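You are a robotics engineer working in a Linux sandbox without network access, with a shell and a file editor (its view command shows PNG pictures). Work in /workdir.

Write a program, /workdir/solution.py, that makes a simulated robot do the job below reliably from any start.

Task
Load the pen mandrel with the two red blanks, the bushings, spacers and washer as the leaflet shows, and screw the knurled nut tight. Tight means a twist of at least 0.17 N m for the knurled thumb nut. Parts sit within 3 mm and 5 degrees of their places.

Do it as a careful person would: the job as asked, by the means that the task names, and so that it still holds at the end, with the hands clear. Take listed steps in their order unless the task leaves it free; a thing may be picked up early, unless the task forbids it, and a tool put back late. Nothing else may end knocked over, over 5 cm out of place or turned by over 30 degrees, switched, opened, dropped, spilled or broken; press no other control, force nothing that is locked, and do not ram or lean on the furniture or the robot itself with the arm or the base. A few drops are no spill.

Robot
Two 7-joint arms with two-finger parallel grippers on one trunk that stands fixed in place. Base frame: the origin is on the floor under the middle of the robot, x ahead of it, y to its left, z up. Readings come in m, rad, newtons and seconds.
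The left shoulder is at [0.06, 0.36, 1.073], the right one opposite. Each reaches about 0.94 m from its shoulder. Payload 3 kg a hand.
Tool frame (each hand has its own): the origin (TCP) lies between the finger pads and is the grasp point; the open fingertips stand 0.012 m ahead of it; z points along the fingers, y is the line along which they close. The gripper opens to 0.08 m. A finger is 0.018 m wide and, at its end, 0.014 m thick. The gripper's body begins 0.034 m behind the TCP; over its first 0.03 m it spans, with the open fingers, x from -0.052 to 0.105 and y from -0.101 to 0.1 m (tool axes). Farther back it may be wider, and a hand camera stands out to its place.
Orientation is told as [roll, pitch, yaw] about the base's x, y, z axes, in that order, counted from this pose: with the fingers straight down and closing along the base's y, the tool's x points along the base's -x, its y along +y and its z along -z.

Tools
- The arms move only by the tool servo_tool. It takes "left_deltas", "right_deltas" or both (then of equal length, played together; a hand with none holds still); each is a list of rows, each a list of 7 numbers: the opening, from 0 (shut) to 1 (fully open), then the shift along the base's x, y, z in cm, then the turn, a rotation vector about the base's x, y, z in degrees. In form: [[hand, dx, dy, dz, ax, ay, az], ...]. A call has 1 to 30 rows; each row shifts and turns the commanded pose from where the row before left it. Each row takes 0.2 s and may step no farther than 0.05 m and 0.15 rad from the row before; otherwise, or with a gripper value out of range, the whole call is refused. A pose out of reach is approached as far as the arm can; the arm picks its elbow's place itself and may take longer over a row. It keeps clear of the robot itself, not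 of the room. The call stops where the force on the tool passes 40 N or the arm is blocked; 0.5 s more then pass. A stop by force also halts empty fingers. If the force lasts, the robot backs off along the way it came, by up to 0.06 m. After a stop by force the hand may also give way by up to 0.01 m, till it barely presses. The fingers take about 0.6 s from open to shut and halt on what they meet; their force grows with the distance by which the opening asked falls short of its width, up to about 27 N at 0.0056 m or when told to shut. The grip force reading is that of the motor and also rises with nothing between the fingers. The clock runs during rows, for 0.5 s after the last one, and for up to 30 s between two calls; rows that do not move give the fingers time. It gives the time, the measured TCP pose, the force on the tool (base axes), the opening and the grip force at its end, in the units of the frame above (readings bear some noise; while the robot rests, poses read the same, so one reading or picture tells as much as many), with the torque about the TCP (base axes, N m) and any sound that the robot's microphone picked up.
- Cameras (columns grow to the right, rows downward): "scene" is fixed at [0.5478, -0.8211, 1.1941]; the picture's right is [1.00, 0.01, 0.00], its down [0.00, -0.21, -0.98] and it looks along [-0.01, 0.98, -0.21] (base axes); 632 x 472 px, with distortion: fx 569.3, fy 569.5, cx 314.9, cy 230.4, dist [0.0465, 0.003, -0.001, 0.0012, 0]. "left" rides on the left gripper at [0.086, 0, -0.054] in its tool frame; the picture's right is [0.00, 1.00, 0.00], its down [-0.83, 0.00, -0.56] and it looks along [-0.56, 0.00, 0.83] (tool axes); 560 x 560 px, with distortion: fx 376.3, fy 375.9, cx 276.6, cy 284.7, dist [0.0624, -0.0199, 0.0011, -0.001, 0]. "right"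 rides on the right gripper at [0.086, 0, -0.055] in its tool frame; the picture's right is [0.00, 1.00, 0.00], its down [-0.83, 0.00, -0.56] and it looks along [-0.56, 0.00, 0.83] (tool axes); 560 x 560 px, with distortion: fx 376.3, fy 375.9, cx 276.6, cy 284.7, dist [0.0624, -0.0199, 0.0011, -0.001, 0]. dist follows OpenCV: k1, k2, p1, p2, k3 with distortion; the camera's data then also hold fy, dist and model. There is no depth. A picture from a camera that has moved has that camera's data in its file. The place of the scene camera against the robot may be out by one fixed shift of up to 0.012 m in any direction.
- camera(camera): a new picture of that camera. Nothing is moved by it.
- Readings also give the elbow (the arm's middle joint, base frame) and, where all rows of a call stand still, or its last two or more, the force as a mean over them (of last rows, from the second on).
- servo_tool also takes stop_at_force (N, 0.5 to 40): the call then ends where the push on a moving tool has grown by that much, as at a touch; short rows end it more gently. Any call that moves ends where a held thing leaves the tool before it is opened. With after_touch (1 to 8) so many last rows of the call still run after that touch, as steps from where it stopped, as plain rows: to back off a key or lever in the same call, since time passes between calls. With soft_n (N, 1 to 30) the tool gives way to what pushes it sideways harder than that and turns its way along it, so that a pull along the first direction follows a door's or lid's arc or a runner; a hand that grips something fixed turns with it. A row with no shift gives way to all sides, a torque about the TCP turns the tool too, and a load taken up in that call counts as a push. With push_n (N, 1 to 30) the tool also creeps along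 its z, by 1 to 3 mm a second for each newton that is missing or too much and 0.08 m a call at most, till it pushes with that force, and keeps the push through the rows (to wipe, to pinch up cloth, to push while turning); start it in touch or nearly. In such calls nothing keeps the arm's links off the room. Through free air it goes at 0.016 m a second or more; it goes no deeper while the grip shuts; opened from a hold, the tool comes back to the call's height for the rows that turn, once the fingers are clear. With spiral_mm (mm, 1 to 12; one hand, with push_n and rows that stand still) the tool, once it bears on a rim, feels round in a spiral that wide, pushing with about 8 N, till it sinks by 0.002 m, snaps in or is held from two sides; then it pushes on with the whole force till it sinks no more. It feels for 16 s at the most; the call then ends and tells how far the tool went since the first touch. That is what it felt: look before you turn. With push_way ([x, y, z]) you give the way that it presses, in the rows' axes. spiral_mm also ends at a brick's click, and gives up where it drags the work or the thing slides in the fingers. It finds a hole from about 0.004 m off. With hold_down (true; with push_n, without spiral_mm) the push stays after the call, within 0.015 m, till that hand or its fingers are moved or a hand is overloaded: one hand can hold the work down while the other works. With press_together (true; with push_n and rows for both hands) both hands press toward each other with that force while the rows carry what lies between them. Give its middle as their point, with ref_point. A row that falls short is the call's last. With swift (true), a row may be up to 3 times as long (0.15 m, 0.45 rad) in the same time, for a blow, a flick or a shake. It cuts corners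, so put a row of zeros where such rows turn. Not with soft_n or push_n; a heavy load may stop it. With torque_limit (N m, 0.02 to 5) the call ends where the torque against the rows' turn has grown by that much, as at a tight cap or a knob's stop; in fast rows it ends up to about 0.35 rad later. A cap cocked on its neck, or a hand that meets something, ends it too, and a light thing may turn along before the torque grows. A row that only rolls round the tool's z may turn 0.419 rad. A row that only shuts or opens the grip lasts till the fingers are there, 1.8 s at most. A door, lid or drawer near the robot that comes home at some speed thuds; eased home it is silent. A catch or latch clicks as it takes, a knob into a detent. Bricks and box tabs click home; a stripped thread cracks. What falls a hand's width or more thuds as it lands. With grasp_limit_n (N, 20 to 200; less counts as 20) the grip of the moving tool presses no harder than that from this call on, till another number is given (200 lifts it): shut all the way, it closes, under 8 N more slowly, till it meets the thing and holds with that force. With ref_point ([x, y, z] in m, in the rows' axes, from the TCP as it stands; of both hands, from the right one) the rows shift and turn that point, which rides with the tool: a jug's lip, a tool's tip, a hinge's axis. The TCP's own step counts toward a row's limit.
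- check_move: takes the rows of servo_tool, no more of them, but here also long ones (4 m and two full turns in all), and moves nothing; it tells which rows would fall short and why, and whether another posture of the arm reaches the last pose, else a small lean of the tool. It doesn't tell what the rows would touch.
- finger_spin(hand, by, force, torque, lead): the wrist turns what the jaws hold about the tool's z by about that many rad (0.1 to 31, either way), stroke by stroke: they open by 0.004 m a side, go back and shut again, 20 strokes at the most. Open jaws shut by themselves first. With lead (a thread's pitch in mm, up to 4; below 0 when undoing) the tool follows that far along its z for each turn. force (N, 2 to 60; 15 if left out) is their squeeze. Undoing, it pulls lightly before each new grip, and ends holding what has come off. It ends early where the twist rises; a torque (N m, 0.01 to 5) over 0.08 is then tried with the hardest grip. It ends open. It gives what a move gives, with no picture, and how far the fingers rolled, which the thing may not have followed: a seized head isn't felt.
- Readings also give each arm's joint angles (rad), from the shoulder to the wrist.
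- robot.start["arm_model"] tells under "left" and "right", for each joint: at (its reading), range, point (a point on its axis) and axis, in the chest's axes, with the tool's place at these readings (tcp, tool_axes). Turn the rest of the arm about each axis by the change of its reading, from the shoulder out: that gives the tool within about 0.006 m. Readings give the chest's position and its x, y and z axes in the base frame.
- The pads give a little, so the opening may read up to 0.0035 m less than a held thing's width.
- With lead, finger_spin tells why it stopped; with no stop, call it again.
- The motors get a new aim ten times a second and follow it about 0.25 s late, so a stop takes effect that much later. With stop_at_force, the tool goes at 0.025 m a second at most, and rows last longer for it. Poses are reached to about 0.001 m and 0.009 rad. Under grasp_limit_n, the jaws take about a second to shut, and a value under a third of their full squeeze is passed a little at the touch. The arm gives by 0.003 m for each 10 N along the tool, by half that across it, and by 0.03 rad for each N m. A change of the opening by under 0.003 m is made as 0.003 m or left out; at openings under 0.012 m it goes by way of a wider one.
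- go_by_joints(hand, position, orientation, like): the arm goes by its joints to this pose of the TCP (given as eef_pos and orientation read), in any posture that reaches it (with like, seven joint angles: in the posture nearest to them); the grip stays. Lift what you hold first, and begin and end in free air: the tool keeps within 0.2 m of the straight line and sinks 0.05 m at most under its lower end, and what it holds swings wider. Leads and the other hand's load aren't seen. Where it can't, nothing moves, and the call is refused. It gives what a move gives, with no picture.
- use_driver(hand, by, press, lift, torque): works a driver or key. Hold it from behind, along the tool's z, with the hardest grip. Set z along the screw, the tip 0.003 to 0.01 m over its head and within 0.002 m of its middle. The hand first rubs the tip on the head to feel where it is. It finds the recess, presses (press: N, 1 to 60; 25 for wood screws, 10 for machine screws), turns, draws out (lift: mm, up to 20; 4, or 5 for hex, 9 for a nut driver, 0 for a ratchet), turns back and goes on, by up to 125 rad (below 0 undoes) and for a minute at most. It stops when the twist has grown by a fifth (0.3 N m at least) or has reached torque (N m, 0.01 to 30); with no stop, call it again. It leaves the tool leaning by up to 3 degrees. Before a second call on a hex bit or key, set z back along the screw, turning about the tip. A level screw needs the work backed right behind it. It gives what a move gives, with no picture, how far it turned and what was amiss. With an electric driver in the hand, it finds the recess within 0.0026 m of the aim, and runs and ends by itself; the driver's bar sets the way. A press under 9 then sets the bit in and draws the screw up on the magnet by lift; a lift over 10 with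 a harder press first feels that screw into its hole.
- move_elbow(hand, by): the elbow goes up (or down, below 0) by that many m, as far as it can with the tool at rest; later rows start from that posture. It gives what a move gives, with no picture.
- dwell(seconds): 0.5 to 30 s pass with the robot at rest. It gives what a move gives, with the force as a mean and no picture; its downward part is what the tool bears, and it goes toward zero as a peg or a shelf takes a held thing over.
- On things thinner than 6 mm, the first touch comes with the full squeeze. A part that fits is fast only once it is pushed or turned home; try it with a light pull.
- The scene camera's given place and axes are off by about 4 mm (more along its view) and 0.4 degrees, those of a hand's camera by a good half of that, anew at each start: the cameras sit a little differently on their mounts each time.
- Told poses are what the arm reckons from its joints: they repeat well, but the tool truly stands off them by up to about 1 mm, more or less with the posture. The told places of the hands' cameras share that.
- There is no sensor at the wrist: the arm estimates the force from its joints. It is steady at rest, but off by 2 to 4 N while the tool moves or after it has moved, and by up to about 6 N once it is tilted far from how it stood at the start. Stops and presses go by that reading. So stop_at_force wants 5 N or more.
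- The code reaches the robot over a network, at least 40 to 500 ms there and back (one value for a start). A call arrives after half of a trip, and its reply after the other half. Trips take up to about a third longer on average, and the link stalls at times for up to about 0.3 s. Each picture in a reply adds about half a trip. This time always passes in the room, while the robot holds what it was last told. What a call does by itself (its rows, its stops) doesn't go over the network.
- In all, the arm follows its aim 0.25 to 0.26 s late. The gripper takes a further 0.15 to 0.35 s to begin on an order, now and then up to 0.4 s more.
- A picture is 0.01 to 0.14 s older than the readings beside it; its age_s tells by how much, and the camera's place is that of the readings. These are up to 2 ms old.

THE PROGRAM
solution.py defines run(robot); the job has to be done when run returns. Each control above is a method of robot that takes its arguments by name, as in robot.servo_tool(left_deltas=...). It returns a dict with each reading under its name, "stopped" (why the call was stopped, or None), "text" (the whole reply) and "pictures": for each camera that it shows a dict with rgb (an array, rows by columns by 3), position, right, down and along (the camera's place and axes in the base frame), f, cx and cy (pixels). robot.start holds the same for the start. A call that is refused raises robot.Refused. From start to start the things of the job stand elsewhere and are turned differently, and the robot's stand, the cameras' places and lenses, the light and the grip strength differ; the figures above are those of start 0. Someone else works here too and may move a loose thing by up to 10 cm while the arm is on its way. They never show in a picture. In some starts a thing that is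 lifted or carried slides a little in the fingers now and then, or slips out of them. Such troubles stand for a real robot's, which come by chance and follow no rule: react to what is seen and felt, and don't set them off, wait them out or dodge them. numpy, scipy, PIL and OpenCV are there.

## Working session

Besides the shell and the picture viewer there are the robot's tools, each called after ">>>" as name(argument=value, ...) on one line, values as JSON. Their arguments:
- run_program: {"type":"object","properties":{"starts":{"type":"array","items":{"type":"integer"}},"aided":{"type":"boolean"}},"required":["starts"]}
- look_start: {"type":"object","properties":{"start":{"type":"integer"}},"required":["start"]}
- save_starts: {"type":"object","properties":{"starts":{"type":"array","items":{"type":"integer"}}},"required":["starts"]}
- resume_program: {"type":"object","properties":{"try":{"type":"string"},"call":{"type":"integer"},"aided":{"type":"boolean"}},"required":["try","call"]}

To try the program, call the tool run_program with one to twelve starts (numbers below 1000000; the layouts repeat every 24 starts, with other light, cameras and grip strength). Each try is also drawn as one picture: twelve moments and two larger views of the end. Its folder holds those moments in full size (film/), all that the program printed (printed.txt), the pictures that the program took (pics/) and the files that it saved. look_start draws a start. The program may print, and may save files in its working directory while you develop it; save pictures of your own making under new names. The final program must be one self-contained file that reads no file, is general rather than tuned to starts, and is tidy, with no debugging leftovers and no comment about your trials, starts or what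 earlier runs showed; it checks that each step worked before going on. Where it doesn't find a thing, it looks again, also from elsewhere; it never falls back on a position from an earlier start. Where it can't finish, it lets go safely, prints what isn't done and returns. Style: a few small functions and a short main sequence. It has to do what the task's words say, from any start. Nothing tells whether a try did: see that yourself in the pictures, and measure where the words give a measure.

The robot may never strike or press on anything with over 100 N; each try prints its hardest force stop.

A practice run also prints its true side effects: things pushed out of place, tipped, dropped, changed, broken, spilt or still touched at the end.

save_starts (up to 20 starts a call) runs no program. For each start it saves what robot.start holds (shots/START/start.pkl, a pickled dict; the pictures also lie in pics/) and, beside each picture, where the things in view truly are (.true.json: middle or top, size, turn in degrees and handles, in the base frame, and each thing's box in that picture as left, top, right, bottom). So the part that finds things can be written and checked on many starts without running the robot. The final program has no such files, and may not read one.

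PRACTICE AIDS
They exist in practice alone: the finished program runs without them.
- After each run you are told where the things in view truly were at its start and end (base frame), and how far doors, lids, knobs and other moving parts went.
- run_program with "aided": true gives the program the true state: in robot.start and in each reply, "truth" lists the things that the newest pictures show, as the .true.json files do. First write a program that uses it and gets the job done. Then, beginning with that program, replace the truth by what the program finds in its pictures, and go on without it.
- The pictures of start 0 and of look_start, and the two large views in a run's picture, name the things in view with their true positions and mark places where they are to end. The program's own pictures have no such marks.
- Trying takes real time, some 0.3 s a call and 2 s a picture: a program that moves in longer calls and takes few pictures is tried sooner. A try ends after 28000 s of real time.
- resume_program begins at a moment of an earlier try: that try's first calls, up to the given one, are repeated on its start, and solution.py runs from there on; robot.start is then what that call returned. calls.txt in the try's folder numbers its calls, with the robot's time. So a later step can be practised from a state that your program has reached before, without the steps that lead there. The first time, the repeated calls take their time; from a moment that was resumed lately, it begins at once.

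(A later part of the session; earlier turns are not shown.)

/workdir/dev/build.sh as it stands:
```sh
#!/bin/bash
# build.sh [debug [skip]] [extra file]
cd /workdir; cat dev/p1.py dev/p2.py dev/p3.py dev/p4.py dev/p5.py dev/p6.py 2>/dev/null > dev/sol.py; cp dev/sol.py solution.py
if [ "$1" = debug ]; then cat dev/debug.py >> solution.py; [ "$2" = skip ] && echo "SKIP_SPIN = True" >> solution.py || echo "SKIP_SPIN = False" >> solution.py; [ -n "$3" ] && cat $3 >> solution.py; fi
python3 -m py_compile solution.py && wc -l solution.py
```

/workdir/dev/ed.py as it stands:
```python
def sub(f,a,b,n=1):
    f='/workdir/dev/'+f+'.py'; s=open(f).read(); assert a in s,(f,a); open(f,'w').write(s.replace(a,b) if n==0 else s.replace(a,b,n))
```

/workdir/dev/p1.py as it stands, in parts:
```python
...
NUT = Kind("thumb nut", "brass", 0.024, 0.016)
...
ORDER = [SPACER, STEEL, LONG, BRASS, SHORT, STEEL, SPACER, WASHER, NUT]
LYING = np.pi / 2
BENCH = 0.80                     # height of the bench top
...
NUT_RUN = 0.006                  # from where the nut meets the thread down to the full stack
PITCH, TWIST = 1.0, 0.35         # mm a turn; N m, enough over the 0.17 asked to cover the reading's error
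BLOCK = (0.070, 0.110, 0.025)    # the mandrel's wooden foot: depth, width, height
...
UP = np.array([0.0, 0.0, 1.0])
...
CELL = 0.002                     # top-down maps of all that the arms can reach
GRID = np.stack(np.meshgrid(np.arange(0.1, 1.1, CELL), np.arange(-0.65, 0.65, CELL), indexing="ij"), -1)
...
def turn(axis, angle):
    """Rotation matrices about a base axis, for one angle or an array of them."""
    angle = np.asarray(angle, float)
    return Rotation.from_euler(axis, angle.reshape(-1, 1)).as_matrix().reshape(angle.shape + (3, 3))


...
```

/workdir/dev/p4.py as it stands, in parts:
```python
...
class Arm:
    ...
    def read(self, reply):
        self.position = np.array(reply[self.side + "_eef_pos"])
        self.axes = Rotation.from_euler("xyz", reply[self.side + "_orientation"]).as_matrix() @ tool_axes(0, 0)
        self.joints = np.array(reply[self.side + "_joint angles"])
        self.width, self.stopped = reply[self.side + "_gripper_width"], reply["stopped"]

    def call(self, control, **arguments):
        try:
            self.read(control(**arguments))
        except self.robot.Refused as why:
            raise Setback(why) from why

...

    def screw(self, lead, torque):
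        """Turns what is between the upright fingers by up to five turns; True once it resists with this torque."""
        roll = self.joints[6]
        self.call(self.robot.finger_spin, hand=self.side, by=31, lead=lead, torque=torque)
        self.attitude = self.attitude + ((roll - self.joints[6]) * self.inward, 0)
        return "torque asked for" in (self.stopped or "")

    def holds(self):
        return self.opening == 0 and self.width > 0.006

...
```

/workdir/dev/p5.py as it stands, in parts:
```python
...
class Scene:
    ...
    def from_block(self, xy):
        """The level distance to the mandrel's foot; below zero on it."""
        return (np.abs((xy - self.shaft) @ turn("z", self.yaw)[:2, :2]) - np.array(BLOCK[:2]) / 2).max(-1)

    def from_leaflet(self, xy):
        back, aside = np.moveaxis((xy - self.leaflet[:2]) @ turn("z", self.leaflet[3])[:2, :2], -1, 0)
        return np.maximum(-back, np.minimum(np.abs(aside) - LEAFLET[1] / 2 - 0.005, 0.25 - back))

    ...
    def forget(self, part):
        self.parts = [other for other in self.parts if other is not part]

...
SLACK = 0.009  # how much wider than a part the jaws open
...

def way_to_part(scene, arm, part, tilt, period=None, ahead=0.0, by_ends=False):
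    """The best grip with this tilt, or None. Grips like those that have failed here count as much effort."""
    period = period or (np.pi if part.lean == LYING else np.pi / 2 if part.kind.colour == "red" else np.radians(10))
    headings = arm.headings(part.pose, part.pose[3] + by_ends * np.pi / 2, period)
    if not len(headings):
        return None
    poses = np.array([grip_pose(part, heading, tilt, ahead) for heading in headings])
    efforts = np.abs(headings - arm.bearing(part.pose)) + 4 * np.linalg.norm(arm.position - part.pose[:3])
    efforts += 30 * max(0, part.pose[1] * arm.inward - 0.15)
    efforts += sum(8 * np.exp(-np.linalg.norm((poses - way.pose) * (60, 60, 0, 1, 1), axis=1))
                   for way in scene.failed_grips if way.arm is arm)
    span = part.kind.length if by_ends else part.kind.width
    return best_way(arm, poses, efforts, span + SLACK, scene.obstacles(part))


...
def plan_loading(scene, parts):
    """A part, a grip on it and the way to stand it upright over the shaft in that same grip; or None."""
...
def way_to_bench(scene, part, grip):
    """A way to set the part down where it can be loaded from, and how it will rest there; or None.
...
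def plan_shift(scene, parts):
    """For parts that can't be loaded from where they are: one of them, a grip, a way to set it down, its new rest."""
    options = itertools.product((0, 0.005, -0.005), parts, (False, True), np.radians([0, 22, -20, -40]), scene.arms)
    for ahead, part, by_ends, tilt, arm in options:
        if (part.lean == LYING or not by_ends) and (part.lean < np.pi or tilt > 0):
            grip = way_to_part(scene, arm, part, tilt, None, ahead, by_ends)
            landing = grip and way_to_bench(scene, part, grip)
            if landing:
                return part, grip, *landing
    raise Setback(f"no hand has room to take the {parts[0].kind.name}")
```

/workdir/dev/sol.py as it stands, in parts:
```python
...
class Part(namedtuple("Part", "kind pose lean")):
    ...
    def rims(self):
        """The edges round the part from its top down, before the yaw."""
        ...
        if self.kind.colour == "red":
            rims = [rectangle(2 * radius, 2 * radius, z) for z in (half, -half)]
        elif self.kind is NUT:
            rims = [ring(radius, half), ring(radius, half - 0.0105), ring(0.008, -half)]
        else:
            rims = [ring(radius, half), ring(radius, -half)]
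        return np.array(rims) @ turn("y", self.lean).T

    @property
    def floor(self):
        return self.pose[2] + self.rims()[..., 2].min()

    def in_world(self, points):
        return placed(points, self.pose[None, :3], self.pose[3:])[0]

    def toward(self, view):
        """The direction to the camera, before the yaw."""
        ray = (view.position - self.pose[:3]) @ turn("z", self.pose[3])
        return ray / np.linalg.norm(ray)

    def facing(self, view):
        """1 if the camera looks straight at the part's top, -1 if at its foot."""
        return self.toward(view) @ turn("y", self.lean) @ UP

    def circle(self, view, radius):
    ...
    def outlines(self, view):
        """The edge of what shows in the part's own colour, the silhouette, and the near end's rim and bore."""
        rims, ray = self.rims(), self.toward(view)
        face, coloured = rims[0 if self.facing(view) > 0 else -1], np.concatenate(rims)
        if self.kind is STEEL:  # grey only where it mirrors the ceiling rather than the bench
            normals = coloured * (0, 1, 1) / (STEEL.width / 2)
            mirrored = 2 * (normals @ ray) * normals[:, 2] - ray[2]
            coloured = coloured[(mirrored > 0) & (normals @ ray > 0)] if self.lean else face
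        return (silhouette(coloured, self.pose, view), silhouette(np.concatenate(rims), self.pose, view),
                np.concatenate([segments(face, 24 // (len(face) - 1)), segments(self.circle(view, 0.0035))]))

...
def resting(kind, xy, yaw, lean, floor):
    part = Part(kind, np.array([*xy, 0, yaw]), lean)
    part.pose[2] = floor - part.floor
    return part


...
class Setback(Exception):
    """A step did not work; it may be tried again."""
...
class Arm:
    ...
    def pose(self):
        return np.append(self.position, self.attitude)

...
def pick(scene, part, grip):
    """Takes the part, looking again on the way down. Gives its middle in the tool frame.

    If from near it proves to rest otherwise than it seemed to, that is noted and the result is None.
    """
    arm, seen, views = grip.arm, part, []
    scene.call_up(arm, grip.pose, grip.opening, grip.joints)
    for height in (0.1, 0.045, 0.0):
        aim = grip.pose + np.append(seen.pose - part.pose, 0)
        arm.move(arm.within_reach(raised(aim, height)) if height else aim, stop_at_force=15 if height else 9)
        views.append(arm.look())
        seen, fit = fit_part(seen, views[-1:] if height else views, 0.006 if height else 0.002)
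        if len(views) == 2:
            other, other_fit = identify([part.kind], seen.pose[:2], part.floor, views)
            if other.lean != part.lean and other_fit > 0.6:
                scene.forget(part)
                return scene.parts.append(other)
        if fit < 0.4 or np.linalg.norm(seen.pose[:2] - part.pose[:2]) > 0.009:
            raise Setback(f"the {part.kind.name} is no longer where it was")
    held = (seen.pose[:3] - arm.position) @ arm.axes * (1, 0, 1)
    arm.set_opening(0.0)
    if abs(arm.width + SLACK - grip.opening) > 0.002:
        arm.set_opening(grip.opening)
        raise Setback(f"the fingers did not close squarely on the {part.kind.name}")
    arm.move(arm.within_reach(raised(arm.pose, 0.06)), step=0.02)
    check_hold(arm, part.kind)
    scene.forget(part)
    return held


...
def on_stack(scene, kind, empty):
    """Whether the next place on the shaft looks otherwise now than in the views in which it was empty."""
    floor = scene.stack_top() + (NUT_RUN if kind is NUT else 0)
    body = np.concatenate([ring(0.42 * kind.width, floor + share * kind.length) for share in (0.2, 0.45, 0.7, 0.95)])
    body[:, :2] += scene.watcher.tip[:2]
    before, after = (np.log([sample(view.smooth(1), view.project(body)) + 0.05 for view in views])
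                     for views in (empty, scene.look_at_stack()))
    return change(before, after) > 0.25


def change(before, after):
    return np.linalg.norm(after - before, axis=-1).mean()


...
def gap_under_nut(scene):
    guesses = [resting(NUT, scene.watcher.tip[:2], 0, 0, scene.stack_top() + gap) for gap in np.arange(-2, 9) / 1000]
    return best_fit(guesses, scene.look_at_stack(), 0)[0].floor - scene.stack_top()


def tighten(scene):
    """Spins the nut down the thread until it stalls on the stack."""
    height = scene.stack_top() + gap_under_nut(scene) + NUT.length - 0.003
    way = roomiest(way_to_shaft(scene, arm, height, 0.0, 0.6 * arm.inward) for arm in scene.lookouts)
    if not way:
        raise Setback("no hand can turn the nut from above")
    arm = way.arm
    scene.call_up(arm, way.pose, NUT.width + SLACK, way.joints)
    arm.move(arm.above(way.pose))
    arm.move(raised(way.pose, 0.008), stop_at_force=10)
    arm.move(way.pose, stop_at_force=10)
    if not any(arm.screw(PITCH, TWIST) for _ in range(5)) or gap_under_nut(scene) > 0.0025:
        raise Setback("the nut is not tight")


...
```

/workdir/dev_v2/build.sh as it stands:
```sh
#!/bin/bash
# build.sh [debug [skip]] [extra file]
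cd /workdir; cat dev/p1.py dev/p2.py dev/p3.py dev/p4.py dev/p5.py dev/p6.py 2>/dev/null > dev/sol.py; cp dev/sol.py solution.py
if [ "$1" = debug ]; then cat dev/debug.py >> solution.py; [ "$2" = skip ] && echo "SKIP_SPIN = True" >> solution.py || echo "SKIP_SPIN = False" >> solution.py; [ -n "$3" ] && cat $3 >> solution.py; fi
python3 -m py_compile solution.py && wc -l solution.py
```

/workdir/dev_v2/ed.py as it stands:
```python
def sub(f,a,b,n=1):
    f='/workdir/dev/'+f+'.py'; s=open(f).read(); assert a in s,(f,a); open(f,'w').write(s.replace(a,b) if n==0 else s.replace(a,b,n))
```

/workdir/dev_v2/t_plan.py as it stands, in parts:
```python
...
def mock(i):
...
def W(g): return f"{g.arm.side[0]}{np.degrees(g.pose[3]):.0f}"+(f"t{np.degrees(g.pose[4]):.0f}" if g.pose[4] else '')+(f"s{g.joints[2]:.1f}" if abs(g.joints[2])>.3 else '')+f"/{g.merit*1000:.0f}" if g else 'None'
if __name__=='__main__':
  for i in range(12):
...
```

>>> resume_program(try="015_start10", call=300, aided=true)

```text
start 10: the program ran to its end; ended at 829 s after 11 calls; force stops 0; side effects: none; picture: runs/016_start10/film.png
truly, at the start (base frame, m): black spacer middle [0.655, -0.225, 0.807], turned -162.0 degrees; steel bushing middle [0.517, -0.14, 0.806], turned 135.0 degrees; long drilled blank middle [0.504, -0.027, 0.826], turned -85.0 degrees; brass bushing middle [0.738, -0.229, 0.806], turned 73.0 degrees; short drilled blank middle [0.572, -0.18, 0.819], turned -176.0 degrees; steel bushing middle [0.377, 0.09, 0.806], turned -101.0 degrees; black spacer middle [0.836, -0.273, 0.807], turned 53.0 degrees; thick white washer middle [0.451, -0.067, 0.804], turned 57.0 degrees; knurled thumb nut middle [0.675, -0.161, 0.808], turned -32.0 degrees
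truly, at the end (base frame, m): black spacer middle [0.565, -0.071, 0.847], turned -144.0 degrees; steel bushing middle [0.566, -0.07, 0.974], turned 120.0 degrees; long drilled blank middle [0.566, -0.07, 0.892], turned -134.0 degrees; brass bushing middle [0.566, -0.07, 0.924], turned 89.0 degrees; short drilled blank middle [0.566, -0.07, 0.949], turned -135.0 degrees; steel bushing middle [0.566, -0.07, 0.86], turned 23.0 degrees; black spacer middle [0.566, -0.071, 0.987], turned 72.0 degrees; thick white washer middle [0.566, -0.07, 0.998], turned 47.0 degrees; knurled thumb nut middle [0.566, -0.07, 1.011], turned -49.0 degrees; mandrel leaflet middle [0.755, 0.006, 0.923], turned -46.0 degrees
truly, parts that move: start button slides from 0 (shut) to 4 (open) mm: -0 at the start, -0 to -0 on the way, -0 at the end; direction switch turns from 0 (shut) to 80 (open) degrees: 0 at the start, 0 to 0 on the way, 0 at the end; stop button slides from 0 (shut) to 4 (open) mm: -0 at the start, -0 to -0 on the way, -0 at the end; speed dial turns from 0 (shut) to 270 (open) degrees: 60 at the start, 60 to 60 on the way, 60 at the end; main switch turns from 0 (shut) to 90 (open) degrees: 90 at the start, 90 to 90 on the way, 90 at the end
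[{'name': 'knurled thumb nut', 'centre': [0.566, -0.07, 1.011], 'size': [0.024, 0.024, 0.016], 'yaw': -161.0, 'tilt': 0, 'foot_top_z': [1.003, 1.019]}]
0.1 768.6 3.63 the twist at the wrist rose to the torque asked for [0.16, -0.22, 0.03] [0.5659, -0.0707, 1.0161] [(-35.0, [0.566, -0.07, 1.011])] None
0.17 782.1 0.017 the twist at the wrist rose to the torque asked for [0.0, -0.19, -0.04] [0.5659, -0.0707, 1.0161] [(-37.0, [0.566, -0.07, 1.011])] None
0.25 795.9 0.017 the twist at the wrist rose to the torque asked for [0.08, -0.37, -0.03] [0.5658, -0.0704, 1.0162] [(-46.0, [0.566, -0.07, 1.011])] None
0.28 809.6 0.035 the twist at the wrist rose to the torque asked for [0.03, -0.31, -0.15] [0.5657, -0.0697, 1.0165] [(-48.0, [0.566, -0.07, 1.011])] None
0.6 828.7 3.002 None [0.18, -0.24, -0.01] [0.5656, -0.0709, 1.0164] [(-49.0, [0.566, -0.07, 1.011])] None
0
left_joint angles: [-0.672, -0.515, -0.035, 2.353, -0.016, 1.3, -0.696]
left_elbow: [-0.0069, 0.3102, 1.3889]
right_eef_pos: [0.5656, -0.0709, 1.0164]
right_orientation: [0.004, -0.004, 0.85]
right_wrist_force: [0.0, -1.3, 0.7]
right_mean force: [-0.08, -1.29, 0.7]
right_ft_torque: [0.18, -0.24, -0.01]
right_gripper_width: 0.0372
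right_grasp_force: 0.1
right_joint angles: [0.257, 0.162, 0.272, 2.014, -0.047, 0.969, -0.298]
right_elbow: [0.18, -0.3061, 1.372]
chest position: [-0.0001, -0.0, 1.073]
chest axes: [[1.0, 0.0, 0.0], [0.0, 1.0, 0.0], [0.0, 0.0, 1.0]]
fingers rolled: 3.002
strokes: 3
```

```bash
cd /workdir
python3 - <<'EOF'
import sys; sys.path.insert(0,'dev')
from ed import sub
s=open('dev/p4.py').read(); a=s.index('    def screw'); b=s.index('    def holds')
s=s[:a]+'''    def screw(self):
        """Turns the nut between the upright fingers by up to five turns. Gives the twist at which it stalled, or 0."""
        roll = self.joints[6]
        self.call(self.robot.finger_spin, hand=self.side, by=31, force=60, lead=PITCH, torque=TWIST)
        self.attitude = self.attitude + ((roll - self.joints[6]) * self.inward, 0)
        if "torque asked for" in self.stopped:
            return TWIST
        told = re.search(r"([\\d.]+) N m", self.stopped)
        return float(told[1]) if told else 0.0

'''+s[b:]
open('dev/p4.py','w').write(s)
sub('p4','reply["stopped"]','reply["stopped"] or ""')
sub('p1','''PITCH, TWIST = 1.0, 0.35         # mm a turn; N m, enough over the 0.17 asked to cover the reading's error''','''PITCH = 1.0                      # of the thread, in mm
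TIGHT, TWIST = 0.19, 0.24        # N m: what counts as tight, with a margin, and what the wrist aims for''')
sub('p6','''    if not any(arm.screw(PITCH, TWIST) for _ in range(5)) or gap_under_nut(scene) > 0.0025:
''','''    stalled = any(arm.screw() >= TIGHT and arm.screw() >= TIGHT for _ in range(5))
    if not stalled or gap_under_nut(scene) > 0.0025:
''')
sub('p6','"""Spins the nut down the thread until it stalls on the stack."""','"""Spins the nut down the thread until it stalls, twice in a row, and looks whether it sits on the stack."""')
sub('p6','change(before, after) > 0.25','change(before, after) > 0.45')
EOF
dev/build.sh debug skip
```

```text
1185 solution.py
```

>>> resume_program(try="013_start6", call=225, aided=true)

```text
start 6: the program ran to its end; ended at 1488 s after 496 calls; force stops 0; side effects: mandrel bushing on the floor; mandrel spacer on the floor; picture: runs/017_start6/film.png
truly, at the start (base frame, m): black spacer middle [0.806, -0.267, 0.807], turned -76.0 degrees; steel bushing middle [0.584, 0.26, 0.806], turned -174.0 degrees; long drilled blank middle [0.574, 0.087, 0.826], turned 10.0 degrees; brass bushing middle [0.751, -0.134, 0.806], turned -138.0 degrees; short drilled blank middle [0.448, 0.129, 0.819], turned -172.0 degrees; steel bushing middle [0.521, 0.066, 0.806], turned 43.0 degrees; black spacer middle [0.802, -0.102, 0.807], turned 40.0 degrees; thick white washer middle [0.74, -0.19, 0.804], turned 13.0 degrees; knurled thumb nut middle [0.65, -0.126, 0.808], turned -52.0 degrees
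truly, at the end (base frame, m): black spacer middle [0.637, 0.0, 0.847], turned -149.0 degrees; long drilled blank middle [0.637, 0.0, 0.892], turned -45.0 degrees; brass bushing middle [0.76, -0.035, 0.807], turned -64.0 degrees; short drilled blank middle [0.548, 0.151, 0.81], turned 41.0 degrees; steel bushing middle [0.637, 0.0, 0.86], turned 8.0 degrees; black spacer middle [0.503, -0.661, 0.006], turned -120.0 degrees; thick white washer middle [0.805, -0.221, 0.804], turned 136.0 degrees; knurled thumb nut middle [0.671, -0.104, 0.813], turned -148.0 degrees
Trying again: the right hand did not get to its aim: stopped in row 1 (right hand): the held thing left the tool; the commanded pose is now the measured one
Trying again: no hand has room to take the brass bushing
Trying again: no hand has room to take the brass bushing
Trying again: no hand has room to take the brass bushing
Trying again: no hand has room to take the brass bushing
Trying again: no hand has room to take the brass bushing
Trying again: no hand has room to take the brass bushing
Trying again: no hand has room to take the brass bushing
Trying again: no hand has room to take the brass bushing
Trying again: no hand has room to take the brass bushing
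Trying again: no hand has room to take the brass bushing
Not done: the brass bushing is not on the mandrel
```

```bash
cd /workdir && grep -v "fit_part\|camera_shift" runs/017_start6/dbg.txt | cut -c1-230 | sed -n 18,85p
```

```text
[67 662.2]    move right True [ 0.6279 -0.0051  0.9926] err [ 0.2  0.4 -0.4] [-1.2, 4.2, 3.7] 
[68 663.7]   thread = None
[68 663.7] > on_stack (black spacer)
[76 675.6]   change = 1.307
[76 675.6]   on_stack = True
[76 675.6] > pick (<steel bushing [0.4713 0.2027 0.806 ] 228.6 lean 90> <left h-131 t-40 s-0.3 m7.8>)
[87 706.2]   identify = (<steel bushing [0.4705 0.2043 0.806 ] 48.7 lean 90> 0.937)
[91 713.7]   pick = [-0.0065  0.      0.0084]
[91 713.7] > thread (<left h-30 t50 s-0.2 m9.2> steel bushing [-0.0065  0.      0.0084])
[93 720.2]    TRUE held steel bushing [-7.1 -1.2  7.8] tilt 179 w 0.0116
[93 720.2]    move left True [0.6285 0.0063 1.0356] err [ 0.7 -0.1  0.2] [1.4, 1.1, -3.2] 
[94 722.1]    move left True [0.6274 0.0062 1.0251] err [-0.4 -0.2 -0.3] [1.1, 1.3, -3.5] 
[95 724.5]    move left True [0.6279 0.0065 1.0114] err [0.1 0.1 0. ] [0.5, 1.5, -3.1] 
[96 726.4]    move left True [0.628  0.0065 0.9929] err [ 0.1  0.  -0.1] [-0.8, 3.1, -1.6] 
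[97 727.9]    heard thud
[97 727.9]   thread = None
[97 727.9] > on_stack (steel bushing)
[107 749.0]   change = 0.944
[107 749.0]   on_stack = True
[107 749.0]   plan_shift = (<long blank [0.6118 0.1706 0.81  ] 73.7 lean 90> <right h-16 t0 s0.0 m9.2> <right h-16 t0 s0.0 m12.0> <long blank [0.612 0.214 0.81 ] 73.7 lean 90>)
[107 749.0] > pick (<long blank [0.6118 0.1706 0.81  ] 73.7 lean 90> <right h-16 t0 s0.0 m9.2>)
[114 768.0]   identify = (<long blank [0.6108 0.1703 0.81  ] 74.2 lean 90> 1.071)
[118 775.6]   pick = [ 0.0004 -0.      0.0038]
[118 775.6] > put_down (<right h-16 t0 s0.0 m12.0>)
[122 784.0]    move right False [0.612  0.2134 0.8648] err [-0.  -0.6 36.2] [-0.2, 1.0, 0.5] row 1 (right hand): the held thing left the tool; the commanded 
[122 784.0] SETBACK in put_down the right hand did not get to its aim: stopped in row 1 (right hand): the held thing left the tool; the commanded pose is now the measured one
[123 785.1] > on_stack (long blank)
[130 795.5]   change = 0.167
[130 795.5]   on_stack = False
[154 831.5]   find_parts = ((0.883 <short blank [0.549  0.1516 0.81  ] 205.9 lean 90>) (0.954 <long blank [0.6172 0.2096 0.81  ] 81.0 lean 90>) (0.807 <thumb nut [ 0.6694 -0.1046  0.812 ] 295.4 lean 90>) (0.919 <brass bushing [ 0.
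[154 831.5]   find_parts = ()
[154 831.5] > pick (<long blank [0.6172 0.2096 0.81  ] 81.0 lean 90> <left h81 t-40 s0.3 m8.8>)
[161 859.0]   identify = (<long blank [0.617  0.2098 0.81  ] 81.1 lean 90> 1.199)
[165 865.9]   pick = [-0.0044 -0.      0.0049]
[165 865.9] > thread (<left h-45 t50 s0.4 m10.1> long blank [-0.0044 -0.      0.0049])
[168 873.5]    TRUE held long drilled blank [-5.4 -1.   5.3] tilt 0 w 0.02
[168 873.5]    move left True [0.6313 0.005  1.0543] err [-1.  -0.8 -0.5] [1.3, 1.6, -4.0] 
[169 875.1]    move left True [0.6325 0.0058 1.0452] err [0.2 0.  0.4] [1.6, 0.7, -3.9] 
[170 877.6]    move left True [0.6327 0.0063 1.0308] err [ 0.4  0.5 -0. ] [1.0, 0.0, -3.9] 
[171 880.4]    move left True [0.6321 0.0064 0.9926] err [-0.6  0.1 -0.4] [-0.2, -0.3, -3.0] 
[172 881.7]    heard thud
[172 881.7]   thread = None
[172 881.7] > on_stack (long blank)
[181 900.8]   change = 1.256
[181 900.8]   on_stack = True
[181 900.8] > square_up (long blank)
[181 900.8]   skew_of_blank = 0.003
[181 900.8]   square_up = None
[181 900.8] SETBACK in plan_shift no hand has room to take the brass bushing
[181 900.8] > on_stack (brass bushing)
[187 911.0]   change = 0.074
[187 911.0]   on_stack = False
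[212 947.7]   find_parts = ((0.778 <short blank [0.5498 0.152  0.81  ] 205.3 lean 90>) (0.777 <thumb nut [ 0.6704 -0.1043  0.812 ] -65.6 lean 90>) (0.760 <brass bushing [ 0.7597 -0.0344  0.807 ] 35.5 lean 90>) (0.766 <white washer
[212 947.7]   find_parts = ()
[212 947.7] SETBACK in plan_shift no hand has room to take the brass bushing
[212 947.7] > on_stack (brass bushing)
[220 973.3]   change = 0.075
[220 973.3]   on_stack = False
[244 1008.3]   find_parts = ((0.778 <short blank [0.5493 0.152  0.81  ] 205.3 lean 90>) (0.642 <thumb nut [ 0.6693 -0.1043  0.812 ] 299.4 lean 90>) (0.812 <brass bushing [ 0.7592 -0.0345  0.807 ] 33.4 lean 90>) (0.888 <white washe
[244 1008.3]   find_parts = ()
[244 1008.3] SETBACK in plan_shift no hand has room to take the brass bushing
[244 1008.3] > on_stack (brass bushing)
[252 1032.7]   change = 0.064
[252 1032.7]   on_stack = False
[275 1067.0]   find_parts = ((0.881 <short blank [0.5492 0.1519 0.81  ] 26.2 lean 90>) (0.814 <thumb nut [ 0.6692 -0.1046  0.812 ] 295.2 lean 90>) (0.805 <brass bushing [ 0.7604 -0.0344  0.807 ] 23.8 lean 90>) (0.951 <white washer
[275 1067.0]   find_parts = ()
[275 1067.0] SETBACK in plan_shift no hand has room to take the brass bushing
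[275 1067.0] > on_stack (brass bushing)
```

```bash
cd /workdir && python3 - <<'EOF'
import sys; sys.path.insert(0,'dev')
from ed import sub
sub('p5','''ahead=0.0, by_ends=False):
    """The best grip with this tilt, or None. Grips like those that have failed here count as much effort."""
''','''ahead=0.0, askew=0.0):
    """The best grip with this tilt, or None. Grips like those that have failed here count as much effort.

    ahead moves the fingers off the part's middle and askew turns them off its axis, for where room is short.
    """
''')
sub('p5','part.pose[3] + by_ends * np.pi / 2','part.pose[3] + askew')
sub('p5','span = part.kind.length if by_ends else part.kind.width','span = part.kind.width * abs(np.cos(askew)) + part.kind.length * abs(np.sin(askew))')
s=open('dev/p5.py').read(); a=s.index('    options = itertools.product((0, 0.005'); b=s.index('    raise Setback(f"no hand has room')
s=s[:a]+'''    for part, ahead in itertools.product(parts, (0, 0.005, -0.005)):
        angles = np.radians([0, 90, 22, -22, 68, -68] if part.lean == LYING else [0])
        tilts = np.radians([22, 12] if part.lean == np.pi else [0, -15, 15, -30, -45])
        for askew, tilt, arm in itertools.product(angles, tilts, scene.arms):
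            grip = way_to_part(scene, arm, part, tilt, None, ahead, askew)
            landing = grip and way_to_bench(scene, part, grip)
            if landing:
                return part, grip, *landing
'''+s[b:]
open('dev/p5.py','w').write(s)
sub('p6','''    if abs(arm.width + SLACK - grip.opening) > 0.002:
''','''    if not min(part.kind.width, part.kind.length) - 0.002 < arm.width < grip.opening - SLACK + 0.002:
''')
sub('p6','if other.lean != part.lean and other_fit > 0.6:','if other_fit > 0.6 and not other.rests_like(part):')
sub('p3','''    def in_world(self, points):''','''    @property
    def axis(self):
        return turn("z", self.pose[3]) @ turn("y", self.lean) @ UP

    def rests_like(self, other):
        agreement = self.axis @ other.axis
        return (agreement if self.kind is NUT else abs(agreement)) > np.cos(0.2)

    def in_world(self, points):''')
sub('p3','''    def toward(self, view):
        """The direction to the camera, before the yaw."""
        ray = (view.position - self.pose[:3]) @ turn("z", self.pose[3])
        return ray / np.linalg.norm(ray)

    def facing(self, view):
        """1 if the camera looks straight at the part's top, -1 if at its foot."""
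        return self.toward(view) @ turn("y", self.lean) @ UP
''','''    def toward(self, view):
        return (view.position - self.pose[:3]) / np.linalg.norm(view.position - self.pose[:3])

    def facing(self, view):
        """1 if the camera looks straight at the part's top, -1 if at its foot."""
        return self.toward(view) @ self.axis
''')
sub('p3','rims, ray = self.rims(), self.toward(view)','rims, ray = self.rims(), self.toward(view) @ turn("z", self.pose[3])')
EOF
dev/build.sh debug skip
cat > dev/t_cramp.py <<'EOF'
import sys; seed=int(sys.argv[1]); N=int(sys.argv[2])
src=open('dev/t_plan.py').read(); exec(src[:src.index("if __name__")])
from collections import Counter
rng=np.random.default_rng(seed); C=Counter(); M={}
for n in range(N):
    i=rng.integers(12); M.setdefault(i,None); M[i]=M[i] or mock(i); sc=copy.copy(M[i]); m=rng.integers(9); k=ORDER[m]; sc.loaded=ORDER[:m]
    for kk in ORDER[:m+1]: sc.forget([p for p in sc.parts if p.kind is kk][0])
    mode=('free','leaflet','block')[n%3]; Rz=turn('z',sc.yaw)[:2,:2]
    while True:
        loc=rng.uniform((-.11,-.3),(.1,.28)); p=resting(k,sc.shaft+Rz@loc,rng.uniform(0,6.28),LYING,BENCH); pts=p.in_world(p.rims()).reshape(-1,3)[:,:2]
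        dl,db=sc.from_leaflet(pts).min(),sc.from_block(pts).min(); do=min([np.linalg.norm(pts-q.pose[:2],axis=1).min()-.014 for q in sc.parts],default=1)
        ins=sc.inside[tuple(((p.pose[:2]-GRID[0,0])/CELL).astype(int))]
        if min(dl+.003,db,do,ins-.005)>0 and (mode=='free' or mode=='leaflet' and dl<.002 or mode=='block' and db<.004): break
    sc.parts=sc.parts+[p]; t0=time.time()
    r='direct' if plan_loading(sc,[p]) else None
    if not r:
        try: plan_shift(sc,[p]); r='shift'
        except Setback: r='FAIL'; print('FAIL',i,k.name,mode,loc.round(3),round(np.degrees(p.pose[3]-sc.yaw)%180),round(time.time()-t0),flush=True)
    C[mode,r]+=1
print(sorted(C.items()))
EOF
(timeout 550 python3 dev/t_cramp.py 1 45 > tmp/o1.txt 2>&1 &); timeout 550 python3 dev/t_cramp.py 2 45; sleep 10; cat tmp/o1.txt
```

```text
1195 solution.py
FAIL 4 steel bushing leaflet [ 0.055 -0.293] 62 2
FAIL 5 black spacer block [-0.045 -0.037] 34 8
FAIL 8 long blank block [0.02  0.075] 20 8
FAIL 3 short blank block [ 0.006 -0.072] 17 7
FAIL 0 steel bushing leaflet [ 0.083 -0.299] 47 2
FAIL 1 thumb nut block [-0.047 -0.008] 48 8
FAIL 2 steel bushing free [0.052 0.007] 176 8
FAIL 5 white washer leaflet [0.098 0.11 ] 110 8
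FAIL 9 brass bushing block [-0.042  0.007] 180 9
FAIL 10 white washer block [-0.043 -0.032] 149 8
FAIL 1 short blank block [ 0.055 -0.033] 49 8
FAIL 4 brass bushing block [-0.003  0.064] 102 8
FAIL 11 steel bushing block [ 0.011 -0.066] 72 6
FAIL 2 white washer leaflet [ 0.071 -0.125] 170 7
FAIL 1 brass bushing block [-0.007  0.064] 148 8
FAIL 5 brass bushing free [ 0.044 -0.047] 158 8
FAIL 9 steel bushing leaflet [ 0.079 -0.042] 69 8
FAIL 2 steel bushing block [ 0.046 -0.02 ] 109 8
[(('block', 'FAIL'), 11), (('block', 'shift'), 4), (('free', 'FAIL'), 2), (('free', 'direct'), 10), (('free', 'shift'), 3), (('leaflet', 'FAIL'), 5), (('leaflet', 'direct'), 2), (('leaflet', 'shift'), 8)]
FAIL 11 steel bushing leaflet [ 0.049 -0.091] 6 4
FAIL 7 brass bushing block [ 0.047 -0.043] 30 8
FAIL 6 black spacer block [0.046 0.009] 126 8
FAIL 11 steel bushing leaflet [0.055 0.014] 5 6
FAIL 3 white washer block [-0.045  0.019] 92 7
FAIL 5 short blank block [ 0.033 -0.067] 1 9
FAIL 3 white washer leaflet [ 0.056 -0.032] 87 4
FAIL 8 brass bushing leaflet [ 0.054 -0.099] 166 8
FAIL 11 steel bushing block [0.036 0.061] 68 7
FAIL 8 short blank leaflet [ 0.044 -0.106] 43 7
FAIL 4 steel bushing leaflet [0.057 0.003] 57 7
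FAIL 11 steel bushing block [0.002 0.063] 73 8
FAIL 11 thumb nut leaflet [ 0.047 -0.003] 133 6
FAIL 4 thumb nut block [ 0.048 -0.025] 112 7
[(('block', 'FAIL'), 7), (('block', 'direct'), 1), (('block', 'shift'), 7), (('free', 'direct'), 11), (('free', 'shift'), 4), (('leaflet', 'FAIL'), 7), (('leaflet', 'direct'), 1), (('leaflet', 'shift'), 7)]
```

```bash
cd /workdir
dev/build.sh debug noskip
```

```text
1195 solution.py
```

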